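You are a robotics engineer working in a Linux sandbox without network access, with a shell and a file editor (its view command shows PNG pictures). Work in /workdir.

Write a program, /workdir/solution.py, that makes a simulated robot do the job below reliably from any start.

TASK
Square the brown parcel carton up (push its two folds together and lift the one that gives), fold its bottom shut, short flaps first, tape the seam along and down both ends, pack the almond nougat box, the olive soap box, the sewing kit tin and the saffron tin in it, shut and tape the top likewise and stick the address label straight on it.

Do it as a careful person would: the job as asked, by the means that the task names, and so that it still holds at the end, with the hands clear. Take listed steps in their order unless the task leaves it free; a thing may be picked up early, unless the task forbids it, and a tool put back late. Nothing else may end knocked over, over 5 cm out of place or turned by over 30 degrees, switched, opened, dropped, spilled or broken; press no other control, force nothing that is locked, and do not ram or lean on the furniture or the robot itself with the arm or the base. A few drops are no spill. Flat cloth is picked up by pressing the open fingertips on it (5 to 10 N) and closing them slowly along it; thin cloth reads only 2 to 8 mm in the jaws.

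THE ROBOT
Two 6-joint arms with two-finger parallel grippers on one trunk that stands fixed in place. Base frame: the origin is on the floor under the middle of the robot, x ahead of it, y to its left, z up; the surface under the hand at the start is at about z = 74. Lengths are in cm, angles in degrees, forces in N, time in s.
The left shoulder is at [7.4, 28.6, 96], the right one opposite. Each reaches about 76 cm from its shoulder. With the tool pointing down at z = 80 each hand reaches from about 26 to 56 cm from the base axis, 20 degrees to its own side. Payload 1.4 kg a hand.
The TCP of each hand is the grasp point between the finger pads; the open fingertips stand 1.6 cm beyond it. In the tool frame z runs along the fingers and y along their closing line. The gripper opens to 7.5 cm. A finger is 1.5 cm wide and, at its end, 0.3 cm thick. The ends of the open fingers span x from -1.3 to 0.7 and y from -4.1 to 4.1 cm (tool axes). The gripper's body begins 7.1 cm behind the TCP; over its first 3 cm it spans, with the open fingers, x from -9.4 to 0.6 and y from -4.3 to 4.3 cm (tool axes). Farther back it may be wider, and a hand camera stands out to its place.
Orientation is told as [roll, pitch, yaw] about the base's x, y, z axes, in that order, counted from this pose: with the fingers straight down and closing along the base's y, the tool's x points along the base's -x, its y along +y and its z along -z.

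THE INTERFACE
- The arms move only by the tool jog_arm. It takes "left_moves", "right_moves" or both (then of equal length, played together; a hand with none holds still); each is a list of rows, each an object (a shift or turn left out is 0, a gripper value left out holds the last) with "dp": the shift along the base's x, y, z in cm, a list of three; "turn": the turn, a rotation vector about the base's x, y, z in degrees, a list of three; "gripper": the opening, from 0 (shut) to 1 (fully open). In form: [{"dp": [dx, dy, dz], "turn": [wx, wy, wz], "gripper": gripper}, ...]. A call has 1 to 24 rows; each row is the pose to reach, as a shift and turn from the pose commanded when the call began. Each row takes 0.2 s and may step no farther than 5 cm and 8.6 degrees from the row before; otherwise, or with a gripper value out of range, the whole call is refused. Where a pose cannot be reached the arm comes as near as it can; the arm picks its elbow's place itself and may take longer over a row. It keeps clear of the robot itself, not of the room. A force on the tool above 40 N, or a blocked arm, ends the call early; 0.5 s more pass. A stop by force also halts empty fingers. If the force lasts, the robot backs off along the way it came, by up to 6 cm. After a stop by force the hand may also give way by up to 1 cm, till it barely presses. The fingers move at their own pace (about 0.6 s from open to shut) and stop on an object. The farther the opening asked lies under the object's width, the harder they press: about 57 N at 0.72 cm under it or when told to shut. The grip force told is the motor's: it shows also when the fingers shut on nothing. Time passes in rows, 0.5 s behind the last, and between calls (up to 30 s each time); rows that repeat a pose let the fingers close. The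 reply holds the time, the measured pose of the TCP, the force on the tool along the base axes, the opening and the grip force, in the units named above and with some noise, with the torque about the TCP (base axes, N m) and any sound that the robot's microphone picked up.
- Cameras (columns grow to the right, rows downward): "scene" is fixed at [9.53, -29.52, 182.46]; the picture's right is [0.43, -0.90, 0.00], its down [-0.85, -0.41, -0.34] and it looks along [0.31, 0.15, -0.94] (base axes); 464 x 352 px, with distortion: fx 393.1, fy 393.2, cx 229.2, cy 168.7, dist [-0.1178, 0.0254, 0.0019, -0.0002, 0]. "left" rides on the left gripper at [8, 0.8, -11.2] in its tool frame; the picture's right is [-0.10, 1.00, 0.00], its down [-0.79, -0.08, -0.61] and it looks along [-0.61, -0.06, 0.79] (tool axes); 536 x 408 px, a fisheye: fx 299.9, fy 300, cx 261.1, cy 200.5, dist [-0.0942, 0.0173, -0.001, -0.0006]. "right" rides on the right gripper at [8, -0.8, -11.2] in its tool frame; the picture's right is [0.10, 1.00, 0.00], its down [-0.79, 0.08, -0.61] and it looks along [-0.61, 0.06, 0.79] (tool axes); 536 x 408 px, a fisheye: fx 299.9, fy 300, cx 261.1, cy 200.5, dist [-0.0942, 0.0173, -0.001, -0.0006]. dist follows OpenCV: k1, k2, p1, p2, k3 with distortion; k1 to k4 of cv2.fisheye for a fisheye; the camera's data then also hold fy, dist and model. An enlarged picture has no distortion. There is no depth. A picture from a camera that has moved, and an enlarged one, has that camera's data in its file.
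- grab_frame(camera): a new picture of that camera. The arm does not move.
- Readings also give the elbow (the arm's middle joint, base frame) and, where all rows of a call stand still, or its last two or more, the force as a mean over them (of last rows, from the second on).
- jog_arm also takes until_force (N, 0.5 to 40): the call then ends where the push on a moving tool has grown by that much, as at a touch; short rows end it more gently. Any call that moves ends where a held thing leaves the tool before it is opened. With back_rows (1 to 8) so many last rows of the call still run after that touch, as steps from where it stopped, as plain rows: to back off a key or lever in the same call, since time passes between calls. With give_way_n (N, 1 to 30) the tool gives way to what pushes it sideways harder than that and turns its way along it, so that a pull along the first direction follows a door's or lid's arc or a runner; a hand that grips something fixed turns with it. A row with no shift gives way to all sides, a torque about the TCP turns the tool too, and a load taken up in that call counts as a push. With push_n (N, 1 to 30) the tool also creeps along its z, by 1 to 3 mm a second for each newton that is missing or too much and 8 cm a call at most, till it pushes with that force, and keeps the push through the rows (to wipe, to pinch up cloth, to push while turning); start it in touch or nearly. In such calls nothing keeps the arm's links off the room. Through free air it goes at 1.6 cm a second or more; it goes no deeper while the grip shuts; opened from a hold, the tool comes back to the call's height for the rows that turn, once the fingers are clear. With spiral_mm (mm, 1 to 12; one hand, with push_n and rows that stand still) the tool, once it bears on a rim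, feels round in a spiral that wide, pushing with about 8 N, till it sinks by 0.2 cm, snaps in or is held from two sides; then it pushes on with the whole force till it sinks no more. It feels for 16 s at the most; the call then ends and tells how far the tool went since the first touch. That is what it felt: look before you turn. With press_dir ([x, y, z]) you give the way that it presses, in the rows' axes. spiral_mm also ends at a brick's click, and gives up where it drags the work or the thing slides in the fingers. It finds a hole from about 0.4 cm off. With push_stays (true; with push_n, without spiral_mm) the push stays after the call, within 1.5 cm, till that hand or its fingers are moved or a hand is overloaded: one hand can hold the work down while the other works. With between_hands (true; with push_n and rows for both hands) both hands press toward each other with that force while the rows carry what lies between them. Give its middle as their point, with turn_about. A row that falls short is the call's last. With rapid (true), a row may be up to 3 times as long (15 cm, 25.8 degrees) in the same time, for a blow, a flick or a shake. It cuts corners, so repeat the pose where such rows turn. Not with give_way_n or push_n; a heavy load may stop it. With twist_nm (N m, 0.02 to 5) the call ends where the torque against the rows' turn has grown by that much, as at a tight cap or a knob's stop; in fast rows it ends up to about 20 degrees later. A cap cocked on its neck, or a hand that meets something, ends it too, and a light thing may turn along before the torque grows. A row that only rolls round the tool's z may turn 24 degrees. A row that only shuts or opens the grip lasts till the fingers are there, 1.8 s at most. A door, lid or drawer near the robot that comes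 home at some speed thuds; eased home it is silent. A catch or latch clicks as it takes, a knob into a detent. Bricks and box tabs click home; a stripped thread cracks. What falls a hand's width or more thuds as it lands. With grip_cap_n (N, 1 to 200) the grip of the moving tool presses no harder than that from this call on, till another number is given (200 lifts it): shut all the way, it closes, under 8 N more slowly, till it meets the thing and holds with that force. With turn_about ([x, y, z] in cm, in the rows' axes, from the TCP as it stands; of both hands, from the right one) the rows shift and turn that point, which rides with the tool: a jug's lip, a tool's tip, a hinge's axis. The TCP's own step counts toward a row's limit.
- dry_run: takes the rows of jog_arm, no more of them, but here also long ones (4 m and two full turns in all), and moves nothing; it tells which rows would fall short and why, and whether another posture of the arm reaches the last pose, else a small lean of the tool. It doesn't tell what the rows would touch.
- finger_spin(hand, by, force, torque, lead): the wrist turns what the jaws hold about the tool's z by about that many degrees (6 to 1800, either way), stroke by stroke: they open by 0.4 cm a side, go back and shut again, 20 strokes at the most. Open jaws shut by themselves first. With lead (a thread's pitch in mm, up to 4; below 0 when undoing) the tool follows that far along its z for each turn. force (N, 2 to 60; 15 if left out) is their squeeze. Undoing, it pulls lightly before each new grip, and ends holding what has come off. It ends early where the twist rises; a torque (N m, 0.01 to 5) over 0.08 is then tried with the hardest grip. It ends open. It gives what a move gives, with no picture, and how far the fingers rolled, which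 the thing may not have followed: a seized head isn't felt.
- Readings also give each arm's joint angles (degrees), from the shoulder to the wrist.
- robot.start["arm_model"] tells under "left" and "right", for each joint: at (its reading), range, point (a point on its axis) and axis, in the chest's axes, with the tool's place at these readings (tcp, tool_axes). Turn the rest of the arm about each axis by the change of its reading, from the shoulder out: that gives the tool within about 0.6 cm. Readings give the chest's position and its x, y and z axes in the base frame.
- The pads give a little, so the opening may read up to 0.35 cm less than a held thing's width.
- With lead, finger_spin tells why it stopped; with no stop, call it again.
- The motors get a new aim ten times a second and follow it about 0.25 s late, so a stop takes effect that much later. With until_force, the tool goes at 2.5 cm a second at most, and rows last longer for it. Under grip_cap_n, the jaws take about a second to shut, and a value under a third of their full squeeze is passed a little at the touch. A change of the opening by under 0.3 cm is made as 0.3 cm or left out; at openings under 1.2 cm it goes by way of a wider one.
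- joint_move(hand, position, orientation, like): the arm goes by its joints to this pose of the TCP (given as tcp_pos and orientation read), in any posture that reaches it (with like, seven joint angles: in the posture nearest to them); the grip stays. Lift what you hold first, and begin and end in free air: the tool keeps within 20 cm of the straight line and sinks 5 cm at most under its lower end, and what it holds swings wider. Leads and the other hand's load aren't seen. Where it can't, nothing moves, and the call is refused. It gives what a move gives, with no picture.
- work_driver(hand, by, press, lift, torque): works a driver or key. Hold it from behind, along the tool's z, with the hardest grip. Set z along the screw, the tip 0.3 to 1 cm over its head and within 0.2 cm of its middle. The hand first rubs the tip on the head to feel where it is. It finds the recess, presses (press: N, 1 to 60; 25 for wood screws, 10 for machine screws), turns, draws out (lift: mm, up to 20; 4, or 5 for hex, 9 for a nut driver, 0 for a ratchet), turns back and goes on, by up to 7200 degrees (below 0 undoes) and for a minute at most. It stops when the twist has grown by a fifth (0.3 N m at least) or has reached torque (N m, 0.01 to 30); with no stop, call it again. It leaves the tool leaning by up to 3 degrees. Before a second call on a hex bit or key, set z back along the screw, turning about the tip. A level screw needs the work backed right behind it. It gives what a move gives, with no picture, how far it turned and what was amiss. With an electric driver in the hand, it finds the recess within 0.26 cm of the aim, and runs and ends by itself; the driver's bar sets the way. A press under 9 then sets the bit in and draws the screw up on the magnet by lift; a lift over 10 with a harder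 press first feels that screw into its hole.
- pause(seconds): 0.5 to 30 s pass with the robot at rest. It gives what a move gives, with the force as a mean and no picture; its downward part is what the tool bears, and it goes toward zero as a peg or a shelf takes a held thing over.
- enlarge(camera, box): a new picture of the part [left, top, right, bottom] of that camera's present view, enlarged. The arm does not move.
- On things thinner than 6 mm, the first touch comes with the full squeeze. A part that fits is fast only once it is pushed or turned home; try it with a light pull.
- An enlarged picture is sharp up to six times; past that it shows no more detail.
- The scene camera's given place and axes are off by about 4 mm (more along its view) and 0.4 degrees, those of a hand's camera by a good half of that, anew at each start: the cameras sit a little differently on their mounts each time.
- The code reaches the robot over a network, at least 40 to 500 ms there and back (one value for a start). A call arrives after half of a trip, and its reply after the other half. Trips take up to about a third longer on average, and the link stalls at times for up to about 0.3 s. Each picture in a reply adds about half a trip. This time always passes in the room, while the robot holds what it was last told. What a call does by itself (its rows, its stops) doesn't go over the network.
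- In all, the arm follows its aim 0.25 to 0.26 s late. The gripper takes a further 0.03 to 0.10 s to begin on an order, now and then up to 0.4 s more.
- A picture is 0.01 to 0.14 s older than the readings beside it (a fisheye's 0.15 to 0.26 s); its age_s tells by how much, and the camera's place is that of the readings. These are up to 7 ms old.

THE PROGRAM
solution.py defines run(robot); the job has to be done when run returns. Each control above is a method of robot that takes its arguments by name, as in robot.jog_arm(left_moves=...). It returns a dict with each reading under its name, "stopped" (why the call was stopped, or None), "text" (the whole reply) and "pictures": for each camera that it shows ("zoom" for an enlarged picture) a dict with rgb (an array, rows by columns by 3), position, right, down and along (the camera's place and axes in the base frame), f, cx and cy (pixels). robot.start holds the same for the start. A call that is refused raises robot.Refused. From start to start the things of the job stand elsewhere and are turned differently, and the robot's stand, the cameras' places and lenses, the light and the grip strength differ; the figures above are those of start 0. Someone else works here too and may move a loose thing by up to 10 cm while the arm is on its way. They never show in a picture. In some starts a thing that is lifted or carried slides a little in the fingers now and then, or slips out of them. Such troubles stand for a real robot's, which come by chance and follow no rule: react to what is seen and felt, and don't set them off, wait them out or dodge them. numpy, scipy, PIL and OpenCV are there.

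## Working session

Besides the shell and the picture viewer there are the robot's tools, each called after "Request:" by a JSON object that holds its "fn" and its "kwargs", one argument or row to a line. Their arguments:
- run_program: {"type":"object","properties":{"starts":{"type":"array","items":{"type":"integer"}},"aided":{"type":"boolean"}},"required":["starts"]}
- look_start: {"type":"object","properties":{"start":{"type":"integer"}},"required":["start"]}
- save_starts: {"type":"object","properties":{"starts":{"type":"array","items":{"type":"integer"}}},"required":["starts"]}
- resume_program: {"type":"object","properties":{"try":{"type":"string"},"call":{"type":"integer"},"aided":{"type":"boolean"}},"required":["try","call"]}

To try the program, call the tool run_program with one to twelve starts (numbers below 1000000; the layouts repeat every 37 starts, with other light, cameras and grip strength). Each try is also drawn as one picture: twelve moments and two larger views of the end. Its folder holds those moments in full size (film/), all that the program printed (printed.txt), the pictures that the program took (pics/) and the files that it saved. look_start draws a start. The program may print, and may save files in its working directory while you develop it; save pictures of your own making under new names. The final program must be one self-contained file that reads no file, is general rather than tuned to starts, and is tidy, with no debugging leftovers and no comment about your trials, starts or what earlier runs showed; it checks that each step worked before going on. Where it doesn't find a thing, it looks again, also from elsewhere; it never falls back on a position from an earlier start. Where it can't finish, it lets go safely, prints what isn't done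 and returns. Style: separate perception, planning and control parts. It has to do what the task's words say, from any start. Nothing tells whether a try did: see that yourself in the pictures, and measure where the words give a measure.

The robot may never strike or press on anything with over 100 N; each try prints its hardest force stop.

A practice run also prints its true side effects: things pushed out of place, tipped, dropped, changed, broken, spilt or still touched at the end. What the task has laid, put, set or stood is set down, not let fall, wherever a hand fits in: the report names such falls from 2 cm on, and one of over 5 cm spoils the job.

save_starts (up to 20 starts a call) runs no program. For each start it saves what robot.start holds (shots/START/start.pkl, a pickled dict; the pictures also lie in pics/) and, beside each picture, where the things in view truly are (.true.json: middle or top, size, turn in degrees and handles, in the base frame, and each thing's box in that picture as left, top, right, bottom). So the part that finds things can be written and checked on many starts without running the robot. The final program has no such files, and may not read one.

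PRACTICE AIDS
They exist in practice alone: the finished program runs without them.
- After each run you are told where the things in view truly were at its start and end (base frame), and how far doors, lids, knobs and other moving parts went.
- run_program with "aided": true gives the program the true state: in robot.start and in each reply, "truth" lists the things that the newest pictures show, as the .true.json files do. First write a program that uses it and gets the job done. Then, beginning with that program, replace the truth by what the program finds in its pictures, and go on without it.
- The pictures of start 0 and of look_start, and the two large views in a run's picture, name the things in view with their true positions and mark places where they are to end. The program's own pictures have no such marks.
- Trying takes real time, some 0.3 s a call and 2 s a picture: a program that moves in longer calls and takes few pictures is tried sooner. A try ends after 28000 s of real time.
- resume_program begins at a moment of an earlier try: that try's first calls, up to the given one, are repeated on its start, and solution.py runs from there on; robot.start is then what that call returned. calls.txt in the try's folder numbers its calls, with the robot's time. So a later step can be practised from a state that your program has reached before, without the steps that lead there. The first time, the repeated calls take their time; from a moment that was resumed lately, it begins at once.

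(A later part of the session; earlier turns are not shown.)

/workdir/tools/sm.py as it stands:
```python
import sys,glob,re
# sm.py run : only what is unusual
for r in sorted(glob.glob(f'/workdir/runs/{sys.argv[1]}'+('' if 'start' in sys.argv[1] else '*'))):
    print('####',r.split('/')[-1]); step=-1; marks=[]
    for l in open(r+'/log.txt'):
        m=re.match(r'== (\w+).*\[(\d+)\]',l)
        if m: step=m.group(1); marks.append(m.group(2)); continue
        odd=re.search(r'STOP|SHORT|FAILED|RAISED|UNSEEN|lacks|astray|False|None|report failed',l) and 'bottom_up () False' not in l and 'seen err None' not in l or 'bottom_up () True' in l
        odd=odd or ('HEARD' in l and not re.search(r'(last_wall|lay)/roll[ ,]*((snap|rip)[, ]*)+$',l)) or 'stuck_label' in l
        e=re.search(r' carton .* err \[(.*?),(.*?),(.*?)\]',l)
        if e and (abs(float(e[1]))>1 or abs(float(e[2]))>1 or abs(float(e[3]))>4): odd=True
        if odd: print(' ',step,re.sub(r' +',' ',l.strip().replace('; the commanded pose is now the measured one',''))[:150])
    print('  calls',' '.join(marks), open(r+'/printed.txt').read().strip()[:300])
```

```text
truly, at the end (base frame, cm): brown parcel carton middle [51.6, 2.3, 79.2], turned -89.0 degrees; address label middle [38.5, 1.5, 84.5], turned -179.0 degrees; brown parcel carton left top flap middle [42.9, 9.7, 83.9], turned to 89.9 degrees (shut 90.0, open 0.0); brown parcel carton left wall middle [42.7, 14.0, 79.2], turned to 87.9 degrees (shut 90.0, open 0.0); brown parcel carton back top flap middle [38.6, 1.4, 84.3], turned to 90.2 degrees (shut 90.0, open 0.0); softener insert middle [42.5, -58.6, 75.9], turned -87.0 degrees; red tape gun middle [46.8, 22.3, 76.9], turned 2.0 degrees; brown parcel carton back wall middle [34.3, 1.3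, 79.2], turned to 92.1 degrees (shut 90.0, open 0.0); brown parcel carton front top flap middle [47.3, 2.2, 84.3], turned to 90.2 degrees (shut 90.0, open 0.0); drawer front panel middle [38.3, -75.0, 77.6], turned -90.0 degrees
truly, parts that move: brown parcel carton left bottom flap turns from 90 (shut) to 0 (open) degrees: 0 at the start, 0 to 147.8 on the way, 89.7 at the end; brown parcel carton front bottom flap turns from 90 (shut) to 0 (open) degrees: 0 at the start, -1.8 to 90.3 on the way, 90 at the end; brown parcel carton left wall turns from 90 (shut) to 0 (open) degrees: 2 at the start, 2 to 135 on the way, 87.9 at the end; brown parcel carton left top flap turns from 90 (shut) to 0 (open) degrees: 0 at the start, 0 to 112 on the way, 89.9 at the end; brown parcel carton front top flap turns from 90 (shut) to 0 (open) degrees: 0 at the start, -1.7 to 90.3 on the way, 90.2 at the end; brown parcel carton back bottom flap turns from 90 (shut) to 0 (open) degrees: 0 at the start, -4 to 90.5 on the way, 90 at the end; brown parcel carton back wall turns from 90 (shut) to 0 (open) degrees: 178 at the start, 45 to 178 on the way, 92.1 at the end; brown parcel carton right bottom flap turns from 90 (shut) to 0 (open) degrees: -0 at the start, -1 to 166 on the way, 89.7 at the end

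start 230: the program crashed; ended at 1141 s after 333 calls; force stops 0; side effects: parcel left top is still touched; picture: runs/160_start230/film.png
truly, at the start (base frame, cm): almond nougat box middle [45.5, -51.7, 75.3], turned 177.0 degrees; brown parcel carton inside top [41.8, -2.2, 82.8], turned -98.0 degrees; olive soap box middle [50.3, -40.0, 75.7], turned 107.0 degrees; sewing kit tin middle [68.9, -39.1, 75.2], turned 77.0 degrees; saffron tin middle [66.0, -27.7, 75.2], turned 113.0 degrees; address label middle [55.6, 33.1, 81.5], turned -90.0 degrees; brown parcel carton back bottom flap middle [34.7, -18.4, 75.2], turned to 0.0 degrees (shut 90.0, open 0.0); brown parcel carton left bottom flap middle [37.8, 1.9, 74.9], turned to 0.0 degrees (shut 90.0, open 0.0); brown parcel carton back wall middle [44.0, -19.6, 75.2], turned to 178.0 degrees (shut 90.0, open 0.0); brown parcel carton front bottom flap middle [36.9, -1.5, 74.2], turned to 0.0 degrees (shut 90.0, open 0.0); brown parcel carton back top flap middle [53.3, -20.9, 75.2], turned to 0.0 degrees (shut 90.0, open 0.0); brown parcel carton left wall middle [46.7, 0.7, 74.9], turned to 2.0 degrees (shut 90.0, open 0.0); brown parcel carton left top flap middle [55.6, -0.5, 74.9], turned to 0.0 degrees (shut 90.0, open 0.0); brown parcel carton front top flap middle [55.6, -4.0, 74.2], turned to 0.0 degrees (shut 90.0, open 0.0); red tape gun middle [54.8, 17.5, 76.9], turned 0.0 degrees; softener insert middle [47.5, -63.6, 75.9], turned -87.0 degrees
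truly, at the end (base frame, cm): brown parcel carton middle [47.5, -11.4, 79.2], turned -149.0 degrees; almond nougat box middle [41.9, -0.2, 76.0], turned -60.0 degrees; brown parcel carton inside top [43.1, -4.0, 74.8], turned -149.0 degrees; olive soap box middle [45.8, -7.0, 76.3], turned 121.0 degrees; sewing kit tin middle [42.7, 0.4, 78.5], turned 123.0 degrees; saffron tin middle [45.9, -7.0, 79.2], turned 118.0 degrees; address label middle [55.6, 33.1, 81.5], turned -90.0 degrees; brown parcel carton left top flap middle [49.9, -0.1, 82.4], turned to 110.7 degrees (shut 90.0, open 0.0); brown parcel carton left wall middle [53.3, 2.1, 79.2], turned to 88.1 degrees (shut 90.0, open 0.0); brown parcel carton left bottom flap middle [49.6, -0.2, 74.5], turned to 89.7 degrees (shut 90.0, open 0.0); brown parcel carton back wall middle [38.1, 3.1, 79.2], turned to 91.9 degrees (shut 90.0, open 0.0); brown parcel carton back top flap middle [38.2, 3.1, 88.6], turned to 0.9 degrees (shut 90.0, open 0.0); brown parcel carton right top flap middle [36.0, -8.1, 83.1], turned to 101.2 degrees (shut 90.0, open 0.0); brown parcel carton back bottom flap middle [40.3, -0.6, 74.2], turned to 90.0 degrees (shut 90.0, open 0.0); brown parcel carton front bottom flap middle [45.3, -7.7, 74.2], turned to 90.0 degrees (shut 90.0, open 0.0); brown parcel carton front top flap middle [47.5, -11.4, 88.6], turned to 0.5 degrees (shut 90.0, open 0.0)
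truly, parts that move: brown parcel carton back bottom flap turns from 90 (shut) to 0 (open) degrees: 0 at the start, -3.6 to 90.5 on the way, 90 at the end; brown parcel carton left bottom flap turns from 90 (shut) to 0 (open) degrees: 0 at the start, -0.2 to 151.8 on the way, 89.7 at the end; brown parcel carton back wall turns from 90 (shut) to 0 (open) degrees: 178 at the start, 45 to 178 on the way, 91.9 at the end; brown parcel carton front bottom flap turns from 90 (shut) to 0 (open) degrees: 0 at the start, -2.3 to 90.3 on the way, 90 at the end; brown parcel carton back top flap turns from 90 (shut) to 0 (open) degrees: 0 at the start, 0 to 1.8 on the way, 0.9 at the end; brown parcel carton left wall turns from 90 (shut) to 0 (open) degrees: 2 at the start, 2 to 135 on the way, 88.1 at the end; brown parcel carton left top flap turns from 90 (shut) to 0 (open) degrees: 0 at the start, 0 to 112 on the way, 110.7 at the end; brown parcel carton front top flap turns from 90 (shut) to 0 (open) degrees: 0 at the start, -2.5 to 1.3 on the way, 0.5 at the end
FAILED fold the top shut Failure('an arm cannot get to where it is needed')
Traceback (most recent call last):
  File "solution.py", line 3208, in run
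    step(arms, eyes); arms.dump()
    ~~~~^^^^^^^^^^^^
  File "solution.py", line 2529, in fold_top
    eyes.carton("right")
    ~~~~~~~~~~~^^^^^^^^^
  File "solution.py", line 3148, in outer
    result = inner(self, *args, **k); return result
  File "solution.py", line 2101, in carton
    self.arms.park(*hands)
    ~~~~~~~~~~~~~~^^^^^^^^
  File "solution.py", line 1882, in park
    self.travel(goals)
    ~~~~~~~~~~~^^^^^^^
  File "solution.py", line 1901, in travel
    raise Failure("an arm cannot get to where it is needed")
<run_path>.Failure: an arm cannot get to where it is needed

During handling of the above exception, another exception occurred:

Traceback (most recent call last):
  File "solution.py", line 3215, in run
    if isinstance(e, (Failure, robot.Refused)) and globals().get('LETGO'): let_go(arms, eyes)
                                                                           ~~~~~~^^^^^^^^^^^^
  File "solution.py", line 3012, in let_go
    back_off(arms)
    ~~~~~~~~^^^^^^
  File "solution.py", line 2880, in back_off
    arms.park("right")
    ~~~~~~~~~^^^^^^^^^
  File "solution.py", line 1882, in park
    self.travel(goals)
    ~~~~~~~~~~~^^^^^^^
  File "solution.py", line 1901, in travel
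    raise Failure("an arm cannot get to where it is needed")
<run_path>.Failure: an arm cannot get to where it is needed

start 234: the program ran to its end; ended at 1845 s after 567 calls; force stops 0; side effects: none; picture: runs/160_start234/film.png
truly, at the start (base frame, cm): brown parcel carton middle [44.3, -0.8, 74.2], turned -83.0 degrees; almond nougat box middle [33.3, -48.8, 75.3], turned 73.0 degrees; brown parcel carton inside top [39.9, -1.4, 82.8], turned -83.0 degrees; olive soap box middle [34.8, -37.3, 75.7], turned 41.0 degrees; sewing kit tin middle [63.1, -33.4, 75.2], turned -97.0 degrees; saffron tin middle [45.7, -43.6, 75.2], turned 94.0 degrees; address label middle [39.0, 35.5, 81.5], turned -86.0 degrees; label feeder middle [41.6, 35.7, 77.7], turned -86.0 degrees; brown parcel carton right bottom flap middle [38.1, -22.3, 74.5], turned to -0.0 degrees (shut 90.0, open 0.0); brown parcel carton back bottom flap middle [37.2, -18.9, 75.2], turned to 0.0 degrees (shut 90.0, open 0.0); red tape gun middle [44.9, 20.9, 76.9], turned -2.0 degrees; brown parcel carton right wall middle [47.0, -21.1, 74.5], turned to 2.0 degrees (shut 90.0, open 0.0); brown parcel carton back wall middle [46.5, -17.6, 75.2], turned to 178.0 degrees (shut 90.0, open 0.0); brown parcel carton right top flap middle [55.9, -20.0, 74.5], turned to -0.0 degrees (shut 90.0, open 0.0); softener insert middle [37.5, -58.6, 75.9], turned -87.0 degrees; brown parcel carton back top flap middle [55.8, -16.4, 75.2], turned to 0.0 degrees (shut 90.0, open 0.0)
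truly, at the end (base frame, cm): brown parcel carton middle [49.8, 1.4, 79.2], turned -89.0 degrees; almond nougat box middle [36.5, 2.6, 76.0], turned -179.0 degrees; address label middle [36.2, 1.2, 84.5], turned -179.0 degrees; brown parcel carton left top flap middle [41.2, 8.8, 83.9], turned to 89.9 degrees (shut 90.0, open 0.0); label feeder middle [41.6, 35.7, 77.7], turned -86.0 degrees; brown parcel carton left wall middle [41.0, 13.1, 79.2], turned to 87.8 degrees (shut 90.0, open 0.0); brown parcel carton back top flap middle [36.8, 0.5, 84.3], turned to 90.2 degrees (shut 90.0, open 0.0); red tape gun middle [45.2, 21.7, 76.9], turned -4.0 degrees; brown parcel carton back wall middle [32.5, 0.5, 79.2], turned to 92.2 degrees (shut 90.0, open 0.0); brown parcel carton front top flap middle [45.5, 1.3, 84.3], turned to 90.2 degrees (shut 90.0, open 0.0)
truly, parts that move: brown parcel carton right bottom flap turns from 90 (shut) to 0 (open) degrees: -0 at the start, -0.7 to 159.8 on the way, 89.7 at the end; brown parcel carton back bottom flap turns from 90 (shut) to 0 (open) degrees: 0 at the start, -6.4 to 90.5 on the way, 90 at the end; brown parcel carton right wall turns from 90 (shut) to 0 (open) degrees: 2 at the start, 2 to 135 on the way, 87.8 at the end; brown parcel carton back wall turns from 90 (shut) to 0 (open) degrees: 178 at the start, 45 to 178 on the way, 92.2 at the end; brown parcel carton right top flap turns from 90 (shut) to 0 (open) degrees: -0 at the start, -0.4 to 158.1 on the way, 96.1 at the end; brown parcel carton back top flap turns from 90 (shut) to 0 (open) degrees: 0 at the start, -0.2 to 90.3 on the way, 90.2 at the end; brown parcel carton left wall turns from 90 (shut) to 0 (open) degrees: 2 at the start, 2 to 135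 on the way, 87.8 at the end; brown parcel carton left bottom flap turns from 90 (shut) to 0 (open) degrees: 0 at the start, 0 to 154.7 on the way, 89.7 at the end

start 238: the program ran to its end; ended at 1342 s after 447 calls; force stops 0; side effects: none; picture: runs/160_start238/film.png
truly, at the start (base frame, cm): almond nougat box middle [37.7, -38.0, 75.3], turned -85.0 degrees; brown parcel carton inside top [38.5, 6.8, 82.8], turned -109.0 degrees; olive soap box middle [28.8, -24.1, 75.7], turned -113.0 degrees; sewing kit tin middle [58.4, -11.9, 75.2], turned -151.0 degrees; saffron tin middle [57.2, -32.3, 75.2], turned -121.0 degrees; address label middle [46.3, 48.6, 81.5], turned -115.0 degrees; brown parcel carton left bottom flap middle [35.3, 11.6, 74.9], turned to 0.0 degrees (shut 90.0, open 0.0); brown parcel carton front bottom flap middle [33.8, 8.4, 74.2], turned to 0.0 degrees (shut 90.0, open 0.0); brown parcel carton back wall middle [37.1, -10.8, 75.2], turned to 178.0 degrees (shut 90.0, open 0.0); brown parcel carton back top flap middle [46.0, -13.8, 75.2], turned to 0.0 degrees (shut 90.0, open 0.0); brown parcel carton back bottom flap middle [28.3, -7.7, 75.2], turned to 0.0 degrees (shut 90.0, open 0.0); brown parcel carton left wall middle [43.8, 8.6, 74.9], turned to 2.0 degrees (shut 90.0, open 0.0); brown parcel carton left top flap middle [52.3, 5.7, 74.9], turned to 0.0 degrees (shut 90.0, open 0.0); brown parcel carton front top flap middle [51.6, 2.2, 74.2], turned to 0.0 degrees (shut 90.0, open 0.0); red tape gun middle [45.6, 31.1, 76.9], turned -2.0 degrees; softener insert middle [37.5, -48.6, 75.9], turned -87.0 degrees
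truly, at the end (base frame, cm): brown parcel carton middle [49.3, 3.3, 79.2], turned -94.0 degrees; address label middle [35.5, 3.9, 84.5], turned 176.0 degrees; drawer front panel middle [33.3, -65.0, 77.6], turned -90.0 degrees; softener insert middle [37.5, -48.6, 75.9], turned -87.0 degrees; liquid detergent gate middle [50.0, -49.0, 76.8], turned -85.0 degrees; brown parcel carton left top flap middle [41.3, 11.4, 83.9], turned to 89.9 degrees (shut 90.0, open 0.0)
truly, parts that move: brown parcel carton left bottom flap turns from 90 (shut) to 0 (open) degrees: 0 at the start, -0.1 to 146.5 on the way, 89.7 at the end; brown parcel carton front bottom flap turns from 90 (shut) to 0 (open) degrees: 0 at the start, -1.5 to 90.3 on the way, 90 at the end; brown parcel carton back wall turns from 90 (shut) to 0 (open) degrees: 178 at the start, 45 to 178 on the way, 92.2 at the end; brown parcel carton back top flap turns from 90 (shut) to 0 (open) degrees: 0 at the start, -0.7 to 90.3 on the way, 90.2 at the end; brown parcel carton back bottom flap turns from 90 (shut) to 0 (open) degrees: 0 at the start, -2 to 90.5 on the way, 90 at the end; brown parcel carton left wall turns from 90 (shut) to 0 (open) degrees: 2 at the start, 2 to 135 on the way, 87.8 at the end; brown parcel carton left top flap turns from 90 (shut) to 0 (open) degrees: 0 at the start, 0 to 112 on the way, 89.9 at the end; brown parcel carton front top flap turns from 90 (shut) to 0 (open) degrees: 0 at the start, -2.4 to 90.3 on the way, 90.2 at the end

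start 249: the program ran to its end; ended at 1442 s after 455 calls; force stops 0; side effects: none; picture: runs/160_start249/film.png
truly, at the start (base frame, cm): brown parcel carton middle [41.0, -0.5, 74.2], turned -90.0 degrees; almond nougat box middle [56.7, -49.1, 75.3], turned 180.0 degrees; brown parcel carton inside top [36.5, -0.5, 82.8], turned -90.0 degrees; olive soap box middle [28.9, -37.2, 75.7], turned 46.0 degrees; sewing kit tin middle [57.0, -34.1, 75.2], turned 81.0 degrees; saffron tin middle [43.4, -41.5, 75.2], turned 94.0 degrees; address label middle [45.5, 37.5, 81.5], turned -90.0 degrees; softener insert middle [37.5, -58.6, 75.9], turned -87.0 degrees; drawer front panel middle [33.3, -75.0, 77.6], turned -90.0 degrees; label feeder middle [48.1, 37.5, 77.7], turned -90.0 degrees; liquid detergent gate middle [50.0, -59.0, 76.8], turned -85.0 degrees; red tape gun middle [44.4, 21.5, 76.9], turned 0.0 degrees; soap drawer body middle [49.6, -75.0, 76.4], turned -90.0 degrees; bleach insert middle [36.5, -90.9, 75.9], turned -94.0 degrees; brown parcel carton left bottom flap middle [32.0, 3.0, 74.9], turned to 0.0 degrees (shut 90.0, open 0.0); brown parcel carton left wall middle [41.0, 3.0, 74.9], turned to 2.0 degrees (shut 90.0, open 0.0)
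truly, at the end (base frame, cm): brown parcel carton middle [49.9, 0.6, 79.2], turned -89.0 degrees; address label middle [36.7, 0.9, 84.5], turned 175.0 degrees; label feeder middle [48.1, 37.5, 77.7], turned -90.0 degrees; red tape gun middle [44.4, 21.2, 76.9], turned 0.0 degrees; brown parcel carton left wall middle [41.1, 12.4, 79.2], turned to 88.1 degrees (shut 90.0, open 0.0); brown parcel carton left top flap middle [41.3, 8.1, 83.9], turned to 89.9 degrees (shut 90.0, open 0.0); softener insert middle [37.5, -58.6, 75.9], turned -87.0 degrees; drawer front panel middle [33.3, -75.0, 77.6], turned -90.0 degrees; brown parcel carton back top flap middle [36.9, -0.1, 84.3], turned to 90.0 degrees (shut 90.0, open 0.0); liquid detergent gate middle [50.0, -59.0, 76.8], turned -85.0 degrees; brown parcel carton front top flap middle [45.6, 0.5, 84.3], turned to 90.2 degrees (shut 90.0, open 0.0)
truly, parts that move: brown parcel carton left bottom flap turns from 90 (shut) to 0 (open) degrees: 0 at the start, 0 to 159 on the way, 89.7 at the end; brown parcel carton left wall turns from 90 (shut) to 0 (open) degrees: 2 at the start, 2 to 135 on the way, 88.1 at the end; brown parcel carton right bottom flap turns from 90 (shut) to 0 (open) degrees: -0 at the start, -0.6 to 159.5 on the way, 89.7 at the end; brown parcel carton front bottom flap turns from 90 (shut) to 0 (open) degrees: 0 at the start, -1.4 to 90.5 on the way, 90 at the end; brown parcel carton back bottom flap turns from 90 (shut) to 0 (open) degrees: 0 at the start, -2.7 to 90.5 on the way, 90 at the end; brown parcel carton back wall turns from 90 (shut) to 0 (open) degrees: 178 at the start, 45 to 178 on the way, 91.9 at the end; brown parcel carton left top flap turns from 90 (shut) to 0 (open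) degrees: 0 at the start, -0.1 to 111.9 on the way, 89.9 at the end; brown parcel carton front top flap turns from 90 (shut) to 0 (open) degrees: 0 at the start, -2.5 to 90.3 on the way, 90.2 at the end

start 255: the program ran to its end; ended at 1467 s after 462 calls; force stops 0; side effects: none; picture: runs/160_start255/film.png
truly, at the start (base frame, cm): almond nougat box middle [30.0, -35.0, 75.3], turned -88.0 degrees; brown parcel carton inside top [31.5, 9.5, 82.8], turned -90.0 degrees; olive soap box middle [44.2, -37.7, 75.7], turned -57.0 degrees; sewing kit tin middle [41.3, -26.3, 75.2], turned -80.0 degrees; saffron tin middle [54.4, -35.9, 75.2], turned -111.0 degrees; address label middle [40.5, 47.5, 81.5], turned -90.0 degrees; brown parcel carton left bottom flap middle [27.0, 13.0, 74.9], turned to 0.0 degrees (shut 90.0, open 0.0); brown parcel carton left wall middle [36.0, 13.0, 74.9], turned to 2.0 degrees (shut 90.0, open 0.0); brown parcel carton front bottom flap middle [26.6, 9.5, 74.2], turned to 0.0 degrees (shut 90.0, open 0.0); brown parcel carton left top flap middle [45.0, 13.0, 74.9], turned to 0.0 degrees (shut 90.0, open 0.0); brown parcel carton front top flap middle [45.4, 9.5, 74.2], turned to 0.0 degrees (shut 90.0, open 0.0); softener insert middle [32.5, -48.6, 75.9], turned -87.0 degrees; brown parcel carton back bottom flap middle [26.6, -7.5, 75.2], turned to 0.0 degrees (shut 90.0, open 0.0); brown parcel carton back wall middle [36.0, -7.5, 75.2], turned to 178.0 degrees (shut 90.0, open 0.0); drawer front panel middle [28.3, -65.0, 77.6], turned -90.0 degrees; red tape gun middle [39.4, 31.5, 76.9], turned 0.0 degrees
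truly, at the end (base frame, cm): brown parcel carton middle [49.1, 7.6, 79.2], turned -90.0 degrees; address label middle [35.7, 8.2, 84.5], turned -180.0 degrees; brown parcel carton left top flap middle [40.5, 15.2, 83.9], turned to 89.9 degrees (shut 90.0, open 0.0); brown parcel carton left wall middle [40.3, 19.5, 79.2], turned to 88.1 degrees (shut 90.0, open 0.0); brown parcel carton back top flap middle [36.0, 7.0, 84.3], turned to 90.2 degrees (shut 90.0, open 0.0); red tape gun middle [38.8, 31.5, 76.9], turned 0.0 degrees; brown parcel carton back wall middle [31.7, 7.0, 79.2], turned to 91.9 degrees (shut 90.0, open 0.0); drawer front panel middle [28.3, -65.0, 77.6], turned -90.0 degrees; brown parcel carton front top flap middle [44.7, 7.6, 84.3], turned to 90.2 degrees (shut 90.0, open 0.0); label feeder middle [43.1, 47.5, 77.7], turned -90.0 degrees; softener insert middle [32.5, -48.6, 75.9], turned -87.0 degrees; brown parcel carton right top flap middle [40.3, -0.7, 83.0], turned to 102.0 degrees (shut 90.0, open 0.0); brown parcel carton back bottom flap middle [36.0, 7.0, 74.2], turned to 90.0 degrees (shut 90.0, open 0.0)
truly, parts that move: brown parcel carton left bottom flap turns from 90 (shut) to 0 (open) degrees: 0 at the start, -0.9 to 157.2 on the way, 89.7 at the end; brown parcel carton left wall turns from 90 (shut) to 0 (open) degrees: 2 at the start, 2 to 135 on the way, 88.1 at the end; brown parcel carton front bottom flap turns from 90 (shut) to 0 (open) degrees: 0 at the start, -0.6 to 90.4 on the way, 90 at the end; brown parcel carton left top flap turns from 90 (shut) to 0 (open) degrees: 0 at the start, -0.1 to 111.9 on the way, 89.9 at the end; brown parcel carton front top flap turns from 90 (shut) to 0 (open) degrees: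 0 at the start, -3 to 90.3 on the way, 90.2 at the end; brown parcel carton back bottom flap turns from 90 (shut) to 0 (open) degrees: 0 at the start, -2 to 90.5 on the way, 90 at the end; brown parcel carton back wall turns from 90 (shut) to 0 (open) degrees: 178 at the start, 45 to 178 on the way, 91.9 at the end; brown parcel carton right bottom flap turns from 90 (shut) to 0 (open) degrees: -0 at the start, -0.4 to 160.7 on the way, 89.7 at the end
```

```bash
cd /workdir; python3 tools/sm.py 160 | cut -c1-220
```

```text
#### 160_start223
  3 [209] seam_covered close=False True
  10 HEARD 374 first_wall/roll rip, snap, rip
  10 [407] seam_covered close=False True
  11 [446] stuck_label [-4.5, -0.3, 5.8] -0
  calls 1 60 77 151 216 236 248 259 271 283 351 414 446 
#### 160_start225
  3 [210] seam_covered close=False True
  6 [254] close_look soap UNSEEN
  8 [280] close_look tin UNSEEN
  8 STOP 282 pack stopped in row 6 (right hand): the held thing left the tool
  8 [284] astray ('saffron tin',) True
  8 [288] close_look tin UNSEEN
  10 [466] seam_covered close=False True
  11 [505] stuck_label [-5.2, -0.3, 5.8] -3
  calls 1 58 75 150 217 237 249 263 275 295 403 473 505 
#### 160_start230
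  3 [214] seam_covered close=False True
  7 [270] close_look kit UNSEEN
  9 SHORT 324 park/travel right row 1 (row 1: the arm would meet the other arm; short by 2.7 cm and 3.0 degrees)
  9 SHORT 325 park/travel right row 1 (row 1: the arm would meet the other arm; short by 4.0 cm and 4.0 degrees)
  9 SHORT 326 park/travel right row 1 (row 1: the arm would meet the other arm; short by 4.0 cm and 4.0 degrees)
  9 [326] carton RAISED
  9 FAILED 326 Failure('an arm cannot get to where it is needed') travel:1901 < park:1882 < carton:2101 < outer:3148 < fold_top:2529 < run:3208
  9 SHORT 329 let_go/back_off right row 3 (row 3: the arm would meet the other arm; short by 0.9 cm and 0.0 degrees)
  9 SHORT 330 let_go/back_off left row 2 (row 2: the arm would meet the other arm; short by 1.5 cm and 2.0 degrees)
  9 SHORT 331 park/travel right row 1 (row 1: the arm would meet the other arm; short by 3.8 cm and 4.0 degrees)
  9 SHORT 332 park/travel right row 1 (row 1: the arm would meet the other arm; short by 3.7 cm and 4.0 degrees)
  9 SHORT 333 park/travel right row 1 (row 1: the arm would meet the other arm; short by 3.8 cm and 4.0 degrees)
  calls 1 59 85 158 221 241 253 265 278 290 FAILED fold the top shut Failure('an arm cannot get to where it is needed')
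Traceback (most recent call last):
  File "solution.py", line 3208, in run
    step(arms, eyes); arms.dump()
    ~~~~^^^^^^^^^^^^
  File "solution.py", line 2529, in fold_top
    eyes.carton("right")
    ~~~~~~~~~~~^^^^^^^^^
#### 160_start232
  3 [244] seam_covered close=False True
  6 [302] close_look soap UNSEEN
  6 [310] packed False []
  6 [314] astray ('olive soap box',) False
  10 STOP 441 tape_seam/take_gun stopped in row 4 (left hand): the arm was blocked
  10 [463] sight_roller no truth None
  10 [465] sight_roller no truth None
  10 [494] seam_covered close=False True
  11 [548] stuck_label [-3.1, -1.6, 5.8] -6
  calls 1 58 79 183 256 285 297 314 326 337 432 506 548 
#### 160_start234
  3 [234] sight_roller no truth None
  3 [236] sight_roller no truth None
  3 [238] sight_roller no truth None
  3 [265] seam_covered close=False True
  7 [337] close_look kit UNSEEN
  10 [484] sight_roller no truth None
  10 [515] seam_covered close=False True
  11 [567] stuck_label [-5.8, -1.6, 5.8] -0
  calls 1 59 91 205 275 306 318 330 344 356 454 525 567 
#### 160_start235
  1 STOP 72 square_up stopped in row 3 (left hand): the force on the tool passed its limit at 40 N (the readings are from after the
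  3 [218] seam_covered close=False True
  10 STOP 384 take_gun/swing_gun stopped in row 12 (left hand): the held thing left the tool
  10 [451] seam_covered close=False True
  11 [490] stuck_label [-4.6, -1.2, 5.8] -6
  calls 1 60 78 160 225 246 258 270 281 297 378 459 490 
#### 160_start238
  3 [207] seam_covered close=False True
  6 [253] close_look soap UNSEEN
  10 [409] seam_covered close=False True
  11 [447] stuck_label [-5.1, 0.0, 5.8] 0
  calls 1 61 78 152 214 236 248 262 275 286 354 416 447 
#### 160_start242
  3 STOP 156 take_gun/swing_gun stopped in row 8 (left hand): the held thing left the tool
  3 [219] seam_covered close=False True
  10 [423] seam_covered close=False True
  11 [463] stuck_label [-4.4, -0.1, 5.8] -1
  calls 1 58 75 150 226 247 260 273 285 296 364 430 463 
#### 160_start249
  3 [184] sight_roller no truth None
  3 [211] seam_covered close=False True
  4 STOP 232 stand_at/carry stopped in row 4 (right hand): the held thing left the tool
  10 HEARD 377 first_wall/roll rip, snap, rip
  10 [386] sight_roller no truth None
  10 [413] seam_covered close=False True
  11 [455] stuck_label [-4.7, 0.8, 5.8] -5
  calls 1 62 79 153 218 239 251 263 276 287 355 420 455 
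#### 160_start250
  3 STOP 162 take_gun/swing_gun stopped in row 10 (left hand): the held thing left the tool
  3 [233] seam_covered close=False True
  8 STOP 300 pack/pick stopped in row 6 (right hand): the force on the tool changed by as much as was asked; the commanded pose now l
  10 HEARD 400 first_wall/roll rip, snap, rip
  10 [436] seam_covered close=False True
  11 [476] stuck_label [-5.1, -0.1, 5.8] -2
  calls 1 58 75 155 240 261 273 284 296 310 378 443 476 
#### 160_start255
  3 [211] seam_covered close=False True
  8 [286] close_look tin UNSEEN
  10 HEARD 386 first_wall/roll rip, snap, rip
  10 [420] seam_covered close=False True
  11 [462] stuck_label [-4.9, 0.6, 5.8] 0
  calls 1 59 78 155 218 241 255 268 282 293 363 427 462 
#### 160_start256
  3 [214] seam_covered close=False True
  4 route lacks right schedule/route 2.6 3
  4 STOP 240 stand_at/carry stopped in row 6 (right hand): the held thing left the tool
  6 [271] packed False []
  6 [274] astray ('olive soap box',) False
  10 HEARD 388 first_wall/roll rip, snap, rip
  10 [421] seam_covered close=False True
  11 [458] stuck_label [-4.0, -0.1, 5.8] -2
  calls 1 60 84 159 221 248 260 274 286 299 366 428 458 
```

```bash
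cd /workdir; tail -30 runs/160_start230/log.txt | cut -c1-220; sed -n '/def park/,/def grip/p' prog/e_control.py; sed -n '/def travel/,/^    def /p' prog/e_control.py
```

```text
== 5 pack the almond nougat box [241] t836
  [243] close_look nougat [45.6, -51.9] -3 no truth
  [245] close_look nougat [45.6, -52.5] -3 no truth
  [253] packed True []
== 6 pack the olive soap box [253] t883
  [256] close_look soap [50.2, -40.3] -73 no truth
  [258] close_look soap [50.2, -40.3] -73 no truth
  [265] packed True []
== 7 pack the sewing kit tin [265] t919
  [268] close_look kit [69.2, -39.6] 77 no truth
  [270] close_look kit UNSEEN
  [278] packed True []
== 8 pack the saffron tin [278] t956
  [281] close_look tin [65.9, -28.2] -68 no truth
  [283] close_look tin [66.6, -27.8] -69 no truth
  [290] packed True []
== 9 fold the top shut [290] t991
  [293] carton fold_top [42.6, -4.5, -57.2, 90.0] moved [-0.1, 0.0, 0.8] err [0.0, 0.0, 0.0] corner 90/90 tilt -1 dz 0 {} {}
  [302] carton fold_top [42.7, -4.5, -57.4, 90.0] moved [0.1, 0.0, -0.1] err [0.0, 0.0, 0.0] corner 90/90 tilt -1 dz 0 {} {}
  [311] carton fold_top [42.8, -4.5, -58.9, 90.0] moved [0.1, 0.0, -1.5] err [0.0, 0.0, 0.0] corner 90/90 tilt -1 dz 0 {} {}
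  SHORT 324 park/travel right row 1 (row 1: the arm would meet the other arm; short by 2.7 cm and 3.0 degrees)
  SHORT 325 park/travel right row 1 (row 1: the arm would meet the other arm; short by 4.0 cm and 4.0 degrees)
  SHORT 326 park/travel right row 1 (row 1: the arm would meet the other arm; short by 4.0 cm and 4.0 degrees)
  [326] carton RAISED
FAILED 326 Failure('an arm cannot get to where it is needed') travel:1901 < park:1882 < carton:2101 < outer:3148 < fold_top:2529 < run:3208
  SHORT 329 let_go/back_off right row 3 (row 3: the arm would meet the other arm; short by 0.9 cm and 0.0 degrees)
  SHORT 330 let_go/back_off left  row 2 (row 2: the arm would meet the other arm; short by 1.5 cm and 2.0 degrees)
  SHORT 331 park/travel right row 1 (row 1: the arm would meet the other arm; short by 3.8 cm and 4.0 degrees)
  SHORT 332 park/travel right row 1 (row 1: the arm would meet the other arm; short by 3.7 cm and 4.0 degrees)
  SHORT 333 park/travel right row 1 (row 1: the arm would meet the other arm; short by 3.8 cm and 4.0 degrees)
    def park(self, *hands):
        goals = {hand: self.rests[hand] for hand in hands or HANDS if apart(self.aim[hand], self.rests[hand])[0] > 2}
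        if goals:
            self.travel(goals)

    def make_way(self, hand, poses):
        """Take the other arm, if it is parked, out of the way of these poses."""
        idle, taken = other(hand), np.vstack([self.body(hand).at(T) for T in poses])
        if apart(self.aim[idle], self.rests[idle])[0] < 2 and arms_gap(taken, self.balls(idle)) < 2:
            self.travel({idle: plan_aside(self.room, idle, self.at(idle), taken)})

    def travel(self, goals, grip=None, without=()):
        """Bring hands to these poses through free air, round whatever is in the way."""
        for attempt in range(3):
            stop = None
            for ways in self.schedule(goals, grip or {}, without):
                ways = {hand: [self.bearing(hand, arm_frames(hand, q)[-1]) for q in way] for hand, way in ways.items()}
                slow = any(self.weight[hand] for hand in ways)
                stop = stop or self.move(ways, step=3.5 if slow else 4.3, turn=5.0 if slow else 7.5, grip=grip)
            if stop is None or all(np.less(apart(self.bearing(hand, self.at(hand)), T), (3, 9)).all()
                                   or np.less(apart(self.at(hand), T), (3, 9)).all() for hand, T in goals.items()):
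                return self.true_up(goals)
        raise Failure("an arm cannot get to where it is needed")

    def true_up(self, goals):
        """In free air: take up what the readings still differ from these poses."""
        gaps = {hand: apart(self.at(hand), T) for hand, T in goals.items()}
        astray = [hand for hand, (distance, angle) in gaps.items() if distance > 0.7 or angle > 2.5]
        for hand in astray:
            self.aim[hand] = self.bearing(hand, self.at(hand))
        if astray:
            self.move({hand: [self.bearing(hand, goals[hand])] for hand in astray})

    def schedule(self, goals, grip, without):
        """Joint rows for the hands: together if they stay apart, else one after the other."""
        bodies = {hand: self.body(hand, max(self.opening(hand), grip.get(hand, 0))) for hand in HANDS}
        blocks, plans = self.room.blocks(without), []
        for order in itertools.permutations(goals):
            stands, ways, worst = {hand: self.at(hand) for hand in HANDS}, {}, 0.0
            for hand in order:
                obstacles = Obstacles(blocks, bodies[other(hand)].at(stands[other(hand)]))
                nodes, lack = route(bodies[hand], stands[hand], goals[hand], obstacles)
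                ways[hand] = [q for qa, qb in zip(nodes, nodes[1:]) for q in joint_line(qa, qb, 6.5) + [qb]][:-1]
                stands[hand], worst = goals[hand], max(worst, lack)
            plans.append((worst, ways))
            if worst < 0.3:
                break
        ways = min(plans, key=lambda plan: plan[0])[1]
        if len(ways) == 2:
            count = max(len(way) for way in ways.values())
            even = {hand: [way[math.ceil((k + 1) * len(way) / count) - 1] for k in range(count)]
                    for hand, way in ways.items()}
            if all(arms_gap(bodies["left"].at_joints(a), bodies["right"].at_joints(b)) > 2
                   for a, b in zip(even["left"], even["right"])):
                return [even]
        return [{hand: way} for hand, way in ways.items()]
    def travel(self, goals, grip=None, without=()):
        """Bring hands to these poses through free air, round whatever is in the way."""
        for attempt in range(3):
            stop = None
            for ways in self.schedule(goals, grip or {}, without):
                ways = {hand: [self.bearing(hand, arm_frames(hand, q)[-1]) for q in way] for hand, way in ways.items()}
                slow = any(self.weight[hand] for hand in ways)
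                stop = stop or self.move(ways, step=3.5 if slow else 4.3, turn=5.0 if slow else 7.5, grip=grip)
            if stop is None or all(np.less(apart(self.bearing(hand, self.at(hand)), T), (3, 9)).all()
                                   or np.less(apart(self.at(hand), T), (3, 9)).all() for hand, T in goals.items()):
                return self.true_up(goals)
        raise Failure("an arm cannot get to where it is needed")

    def true_up(self, goals):
```

```bash
cd /workdir; tools/keep.sh 160 >/dev/null 2>&1; python3 tools/tr.py 160_start230 311 327 | cut -c1-220; sed -n 200,252p prog/g_job.py; sed -n '/^def holding(/,/^def /p' prog/d_strokes.py; sed -n '/^def arms_gap(/,/^def /p;/^def route(/,/^def /p' prog/d_plan.py
```

```text
class Folding:
    """Bends two opposite flaps in, one with each hand."""

    def __init__(self, arms, sides, last):
        self.arms, self.sides, self.carton = arms, sides, arms.room.carton
        self.rests = {hand: self.carton.upper[side] or -5 for hand, side in sides.items()}
        first = OUTSIDE + max(0, min(self.rests.values()))
        self.styles = plan_creasing(arms.room, sides, first, last)
        arms.travel({hand: self.bending(hand, first) for hand in HANDS}, grip=dict.fromkeys(HANDS, 0))

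    def bending(self, hand, angle):
        side = self.sides[hand]
        return creasing(self.carton, hand, side, self.styles[hand], angle, crease_force(side, angle, self.rests[hand]))

    def backed(self, hand, angle):
        """Commands with which one hand bends its flap and the other takes that push up, low on its own."""
        backer = other(hand)
        push = crease_force(self.sides[hand], angle, self.rests[hand]) * cosd(angle)
        stands = self.rests[backer] + 1.5 * push
        return {hand: self.bending(hand, angle),
                backer: creasing(self.carton, backer, self.sides[backer], self.styles[backer], stands, push / cosd(stands), True)}

    def break_creases(self):
        for hand in HANDS[::-1]:
            angles = [angle for angle in (-18, -5, 4, 12, 20, 30, 40, 50, 60) if angle > self.rests[hand] - 16]
            self.arms.move(together([self.backed(hand, angle) for angle in angles]), step=1.2, turn=4.0)
            self.rests[hand] = 30
            self.arms.move(together([self.backed(hand, angle) for angle in (45, 30, 20)]), step=1.5, turn=4.0, hold=0)

    def bend(self, first, last, hands=HANDS):
        self.arms.move({hand: [self.bending(hand, angle) for angle in range(first, last + 1, 10)] for hand in hands},
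                       step=1.2, turn=4.0)
        self.carton.upper.update({self.sides[hand]: last for hand in hands})

    def let_go(self, rest, hands=HANDS):
        self.rests.update(dict.fromkeys(hands, rest))
        ways = {hand: [self.bending(hand, angle) for angle in range(self.carton.upper[self.sides[hand]] - 10, rest - 26, -10)]
                for hand in hands}
        self.arms.move({hand: way + [shifted(way[-1], 3 * EZ)] for hand, way in ways.items()}, step=2.5)
        self.carton.upper.update({self.sides[hand]: rest for hand in hands})


def fold_long_flaps(arms, eyes):
    for attempt in range(3):
        settle(arms, eyes, 1.5)
        folding = Folding(arms, LONG_FLAPS, 100)
        folding.bend(20, 100)
        arms.wait(8)
        folding.let_go(LONG_REST)
        if eyes.flaps_stay(("near", "far"), LONG_REST):
            return settle(arms, eyes, 1.0)
    raise Failure("the long flaps do not stay folded")

def holding(carton, force=0.0):
    """Command for the left hand to keep the left short flap under the long ones: upright, so that they pass beside it."""
    frame = carton.flap_frame("left", 100)
    commands = [pushing("left", apply(frame, (CARD / 2, 0, 6)), pointing(carton, "left", 0, 0, lean), -frame[:3, 0], force)
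                for lean in (10, 5, 0, -5)]
    return max(commands, key=lambda T: min(reach("left", T), 5))


# --------------------------------------------------------------------------------------
# Taping. The tape runs along the carton's -y: up the first wall, over the top, down the last wall
# --------------------------------------------------------------------------------------

UPRIGHT_GRIP = pose((-9.6, -1.3, 0.2), rot(EY, -6))
SWING_HOLD = -10.5  # held here, the handle's end clears the gripper as the gun swings


def at_handle(point, yaw, lean=0.0, force=0.0):
def arms_gap(A, B):
    return (cdist(A[:, :3], B[:, :3]) - A[:, 3:] - B[:, 3]).min() - 1.0


def margin(body, stroke, enough=-99.0):
def route(body, A, B, obstacles):
    """Joint way points from A to B through free air, and the room by which the way falls short."""
    hand = body.hand
    poses = [A, B]
    for T in (A, B):
        back = T @ pose((0, 0, -7))
        poses += [within_reach(hand, each, 5) for each in (back, shifted(back, 10 * EZ), *(shifted(T, up * EZ) for up in (6, 13, 22)))]
    side = -MIRROR[hand]
    poses += [rest_pose(hand)] + [pose((x, side * y, z), down(side * (y - 30), lean))
                                  for x, y, z, lean in ((36, 28, 100, 10), (38, 26, 112, 55), (42, 8, 112, 55))]
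    solved = [joints_for(hand, T) for T in poses]
    nodes = [np.clip(q, JOINT_LOW, JOINT_HIGH) for k, (q, spare) in enumerate(solved) if k < 2 or spare > 1]
    ends = [(T[:3, 3], body.room(q, obstacles)) for T, q in zip((A, B), nodes)]

    def lack(qa, qb):
        worst = 0.0
        for q in joint_line(qa, qb, 4.0):
            tcp = arm_frames(hand, q)[-1][:3, 3]
            wanted = min([3.5] + [gap - 0.4 + 0.12 * np.linalg.norm(tcp - p) for p, gap in ends])
            worst = max(worst, wanted - body.room(q, obstacles))
        return worst

    lacks = {}
    costs = np.array([[np.abs(qa - qb).max() + 0.3 * np.abs(qa - qb).sum() + 5 for qb in nodes] for qa in nodes])
    while True:
        before = dijkstra(costs, indices=0, return_predecessors=True)[1]
        way = [1]
        while way[0] != 0:
            way.insert(0, before[way[0]])
        edges = list(zip(way, way[1:]))
        unknown = [edge for edge in edges if edge not in lacks]
        if not unknown:
            return [nodes[k] for k in way], max(lacks[edge] for edge in edges)
        for i, j in unknown:
            lacks[i, j] = lacks[j, i] = lack(nodes[i], nodes[j])
            costs[i, j] = costs[j, i] = costs[i, j] + 400 * lacks[i, j] + 1000 * (lacks[i, j] > 1)
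```

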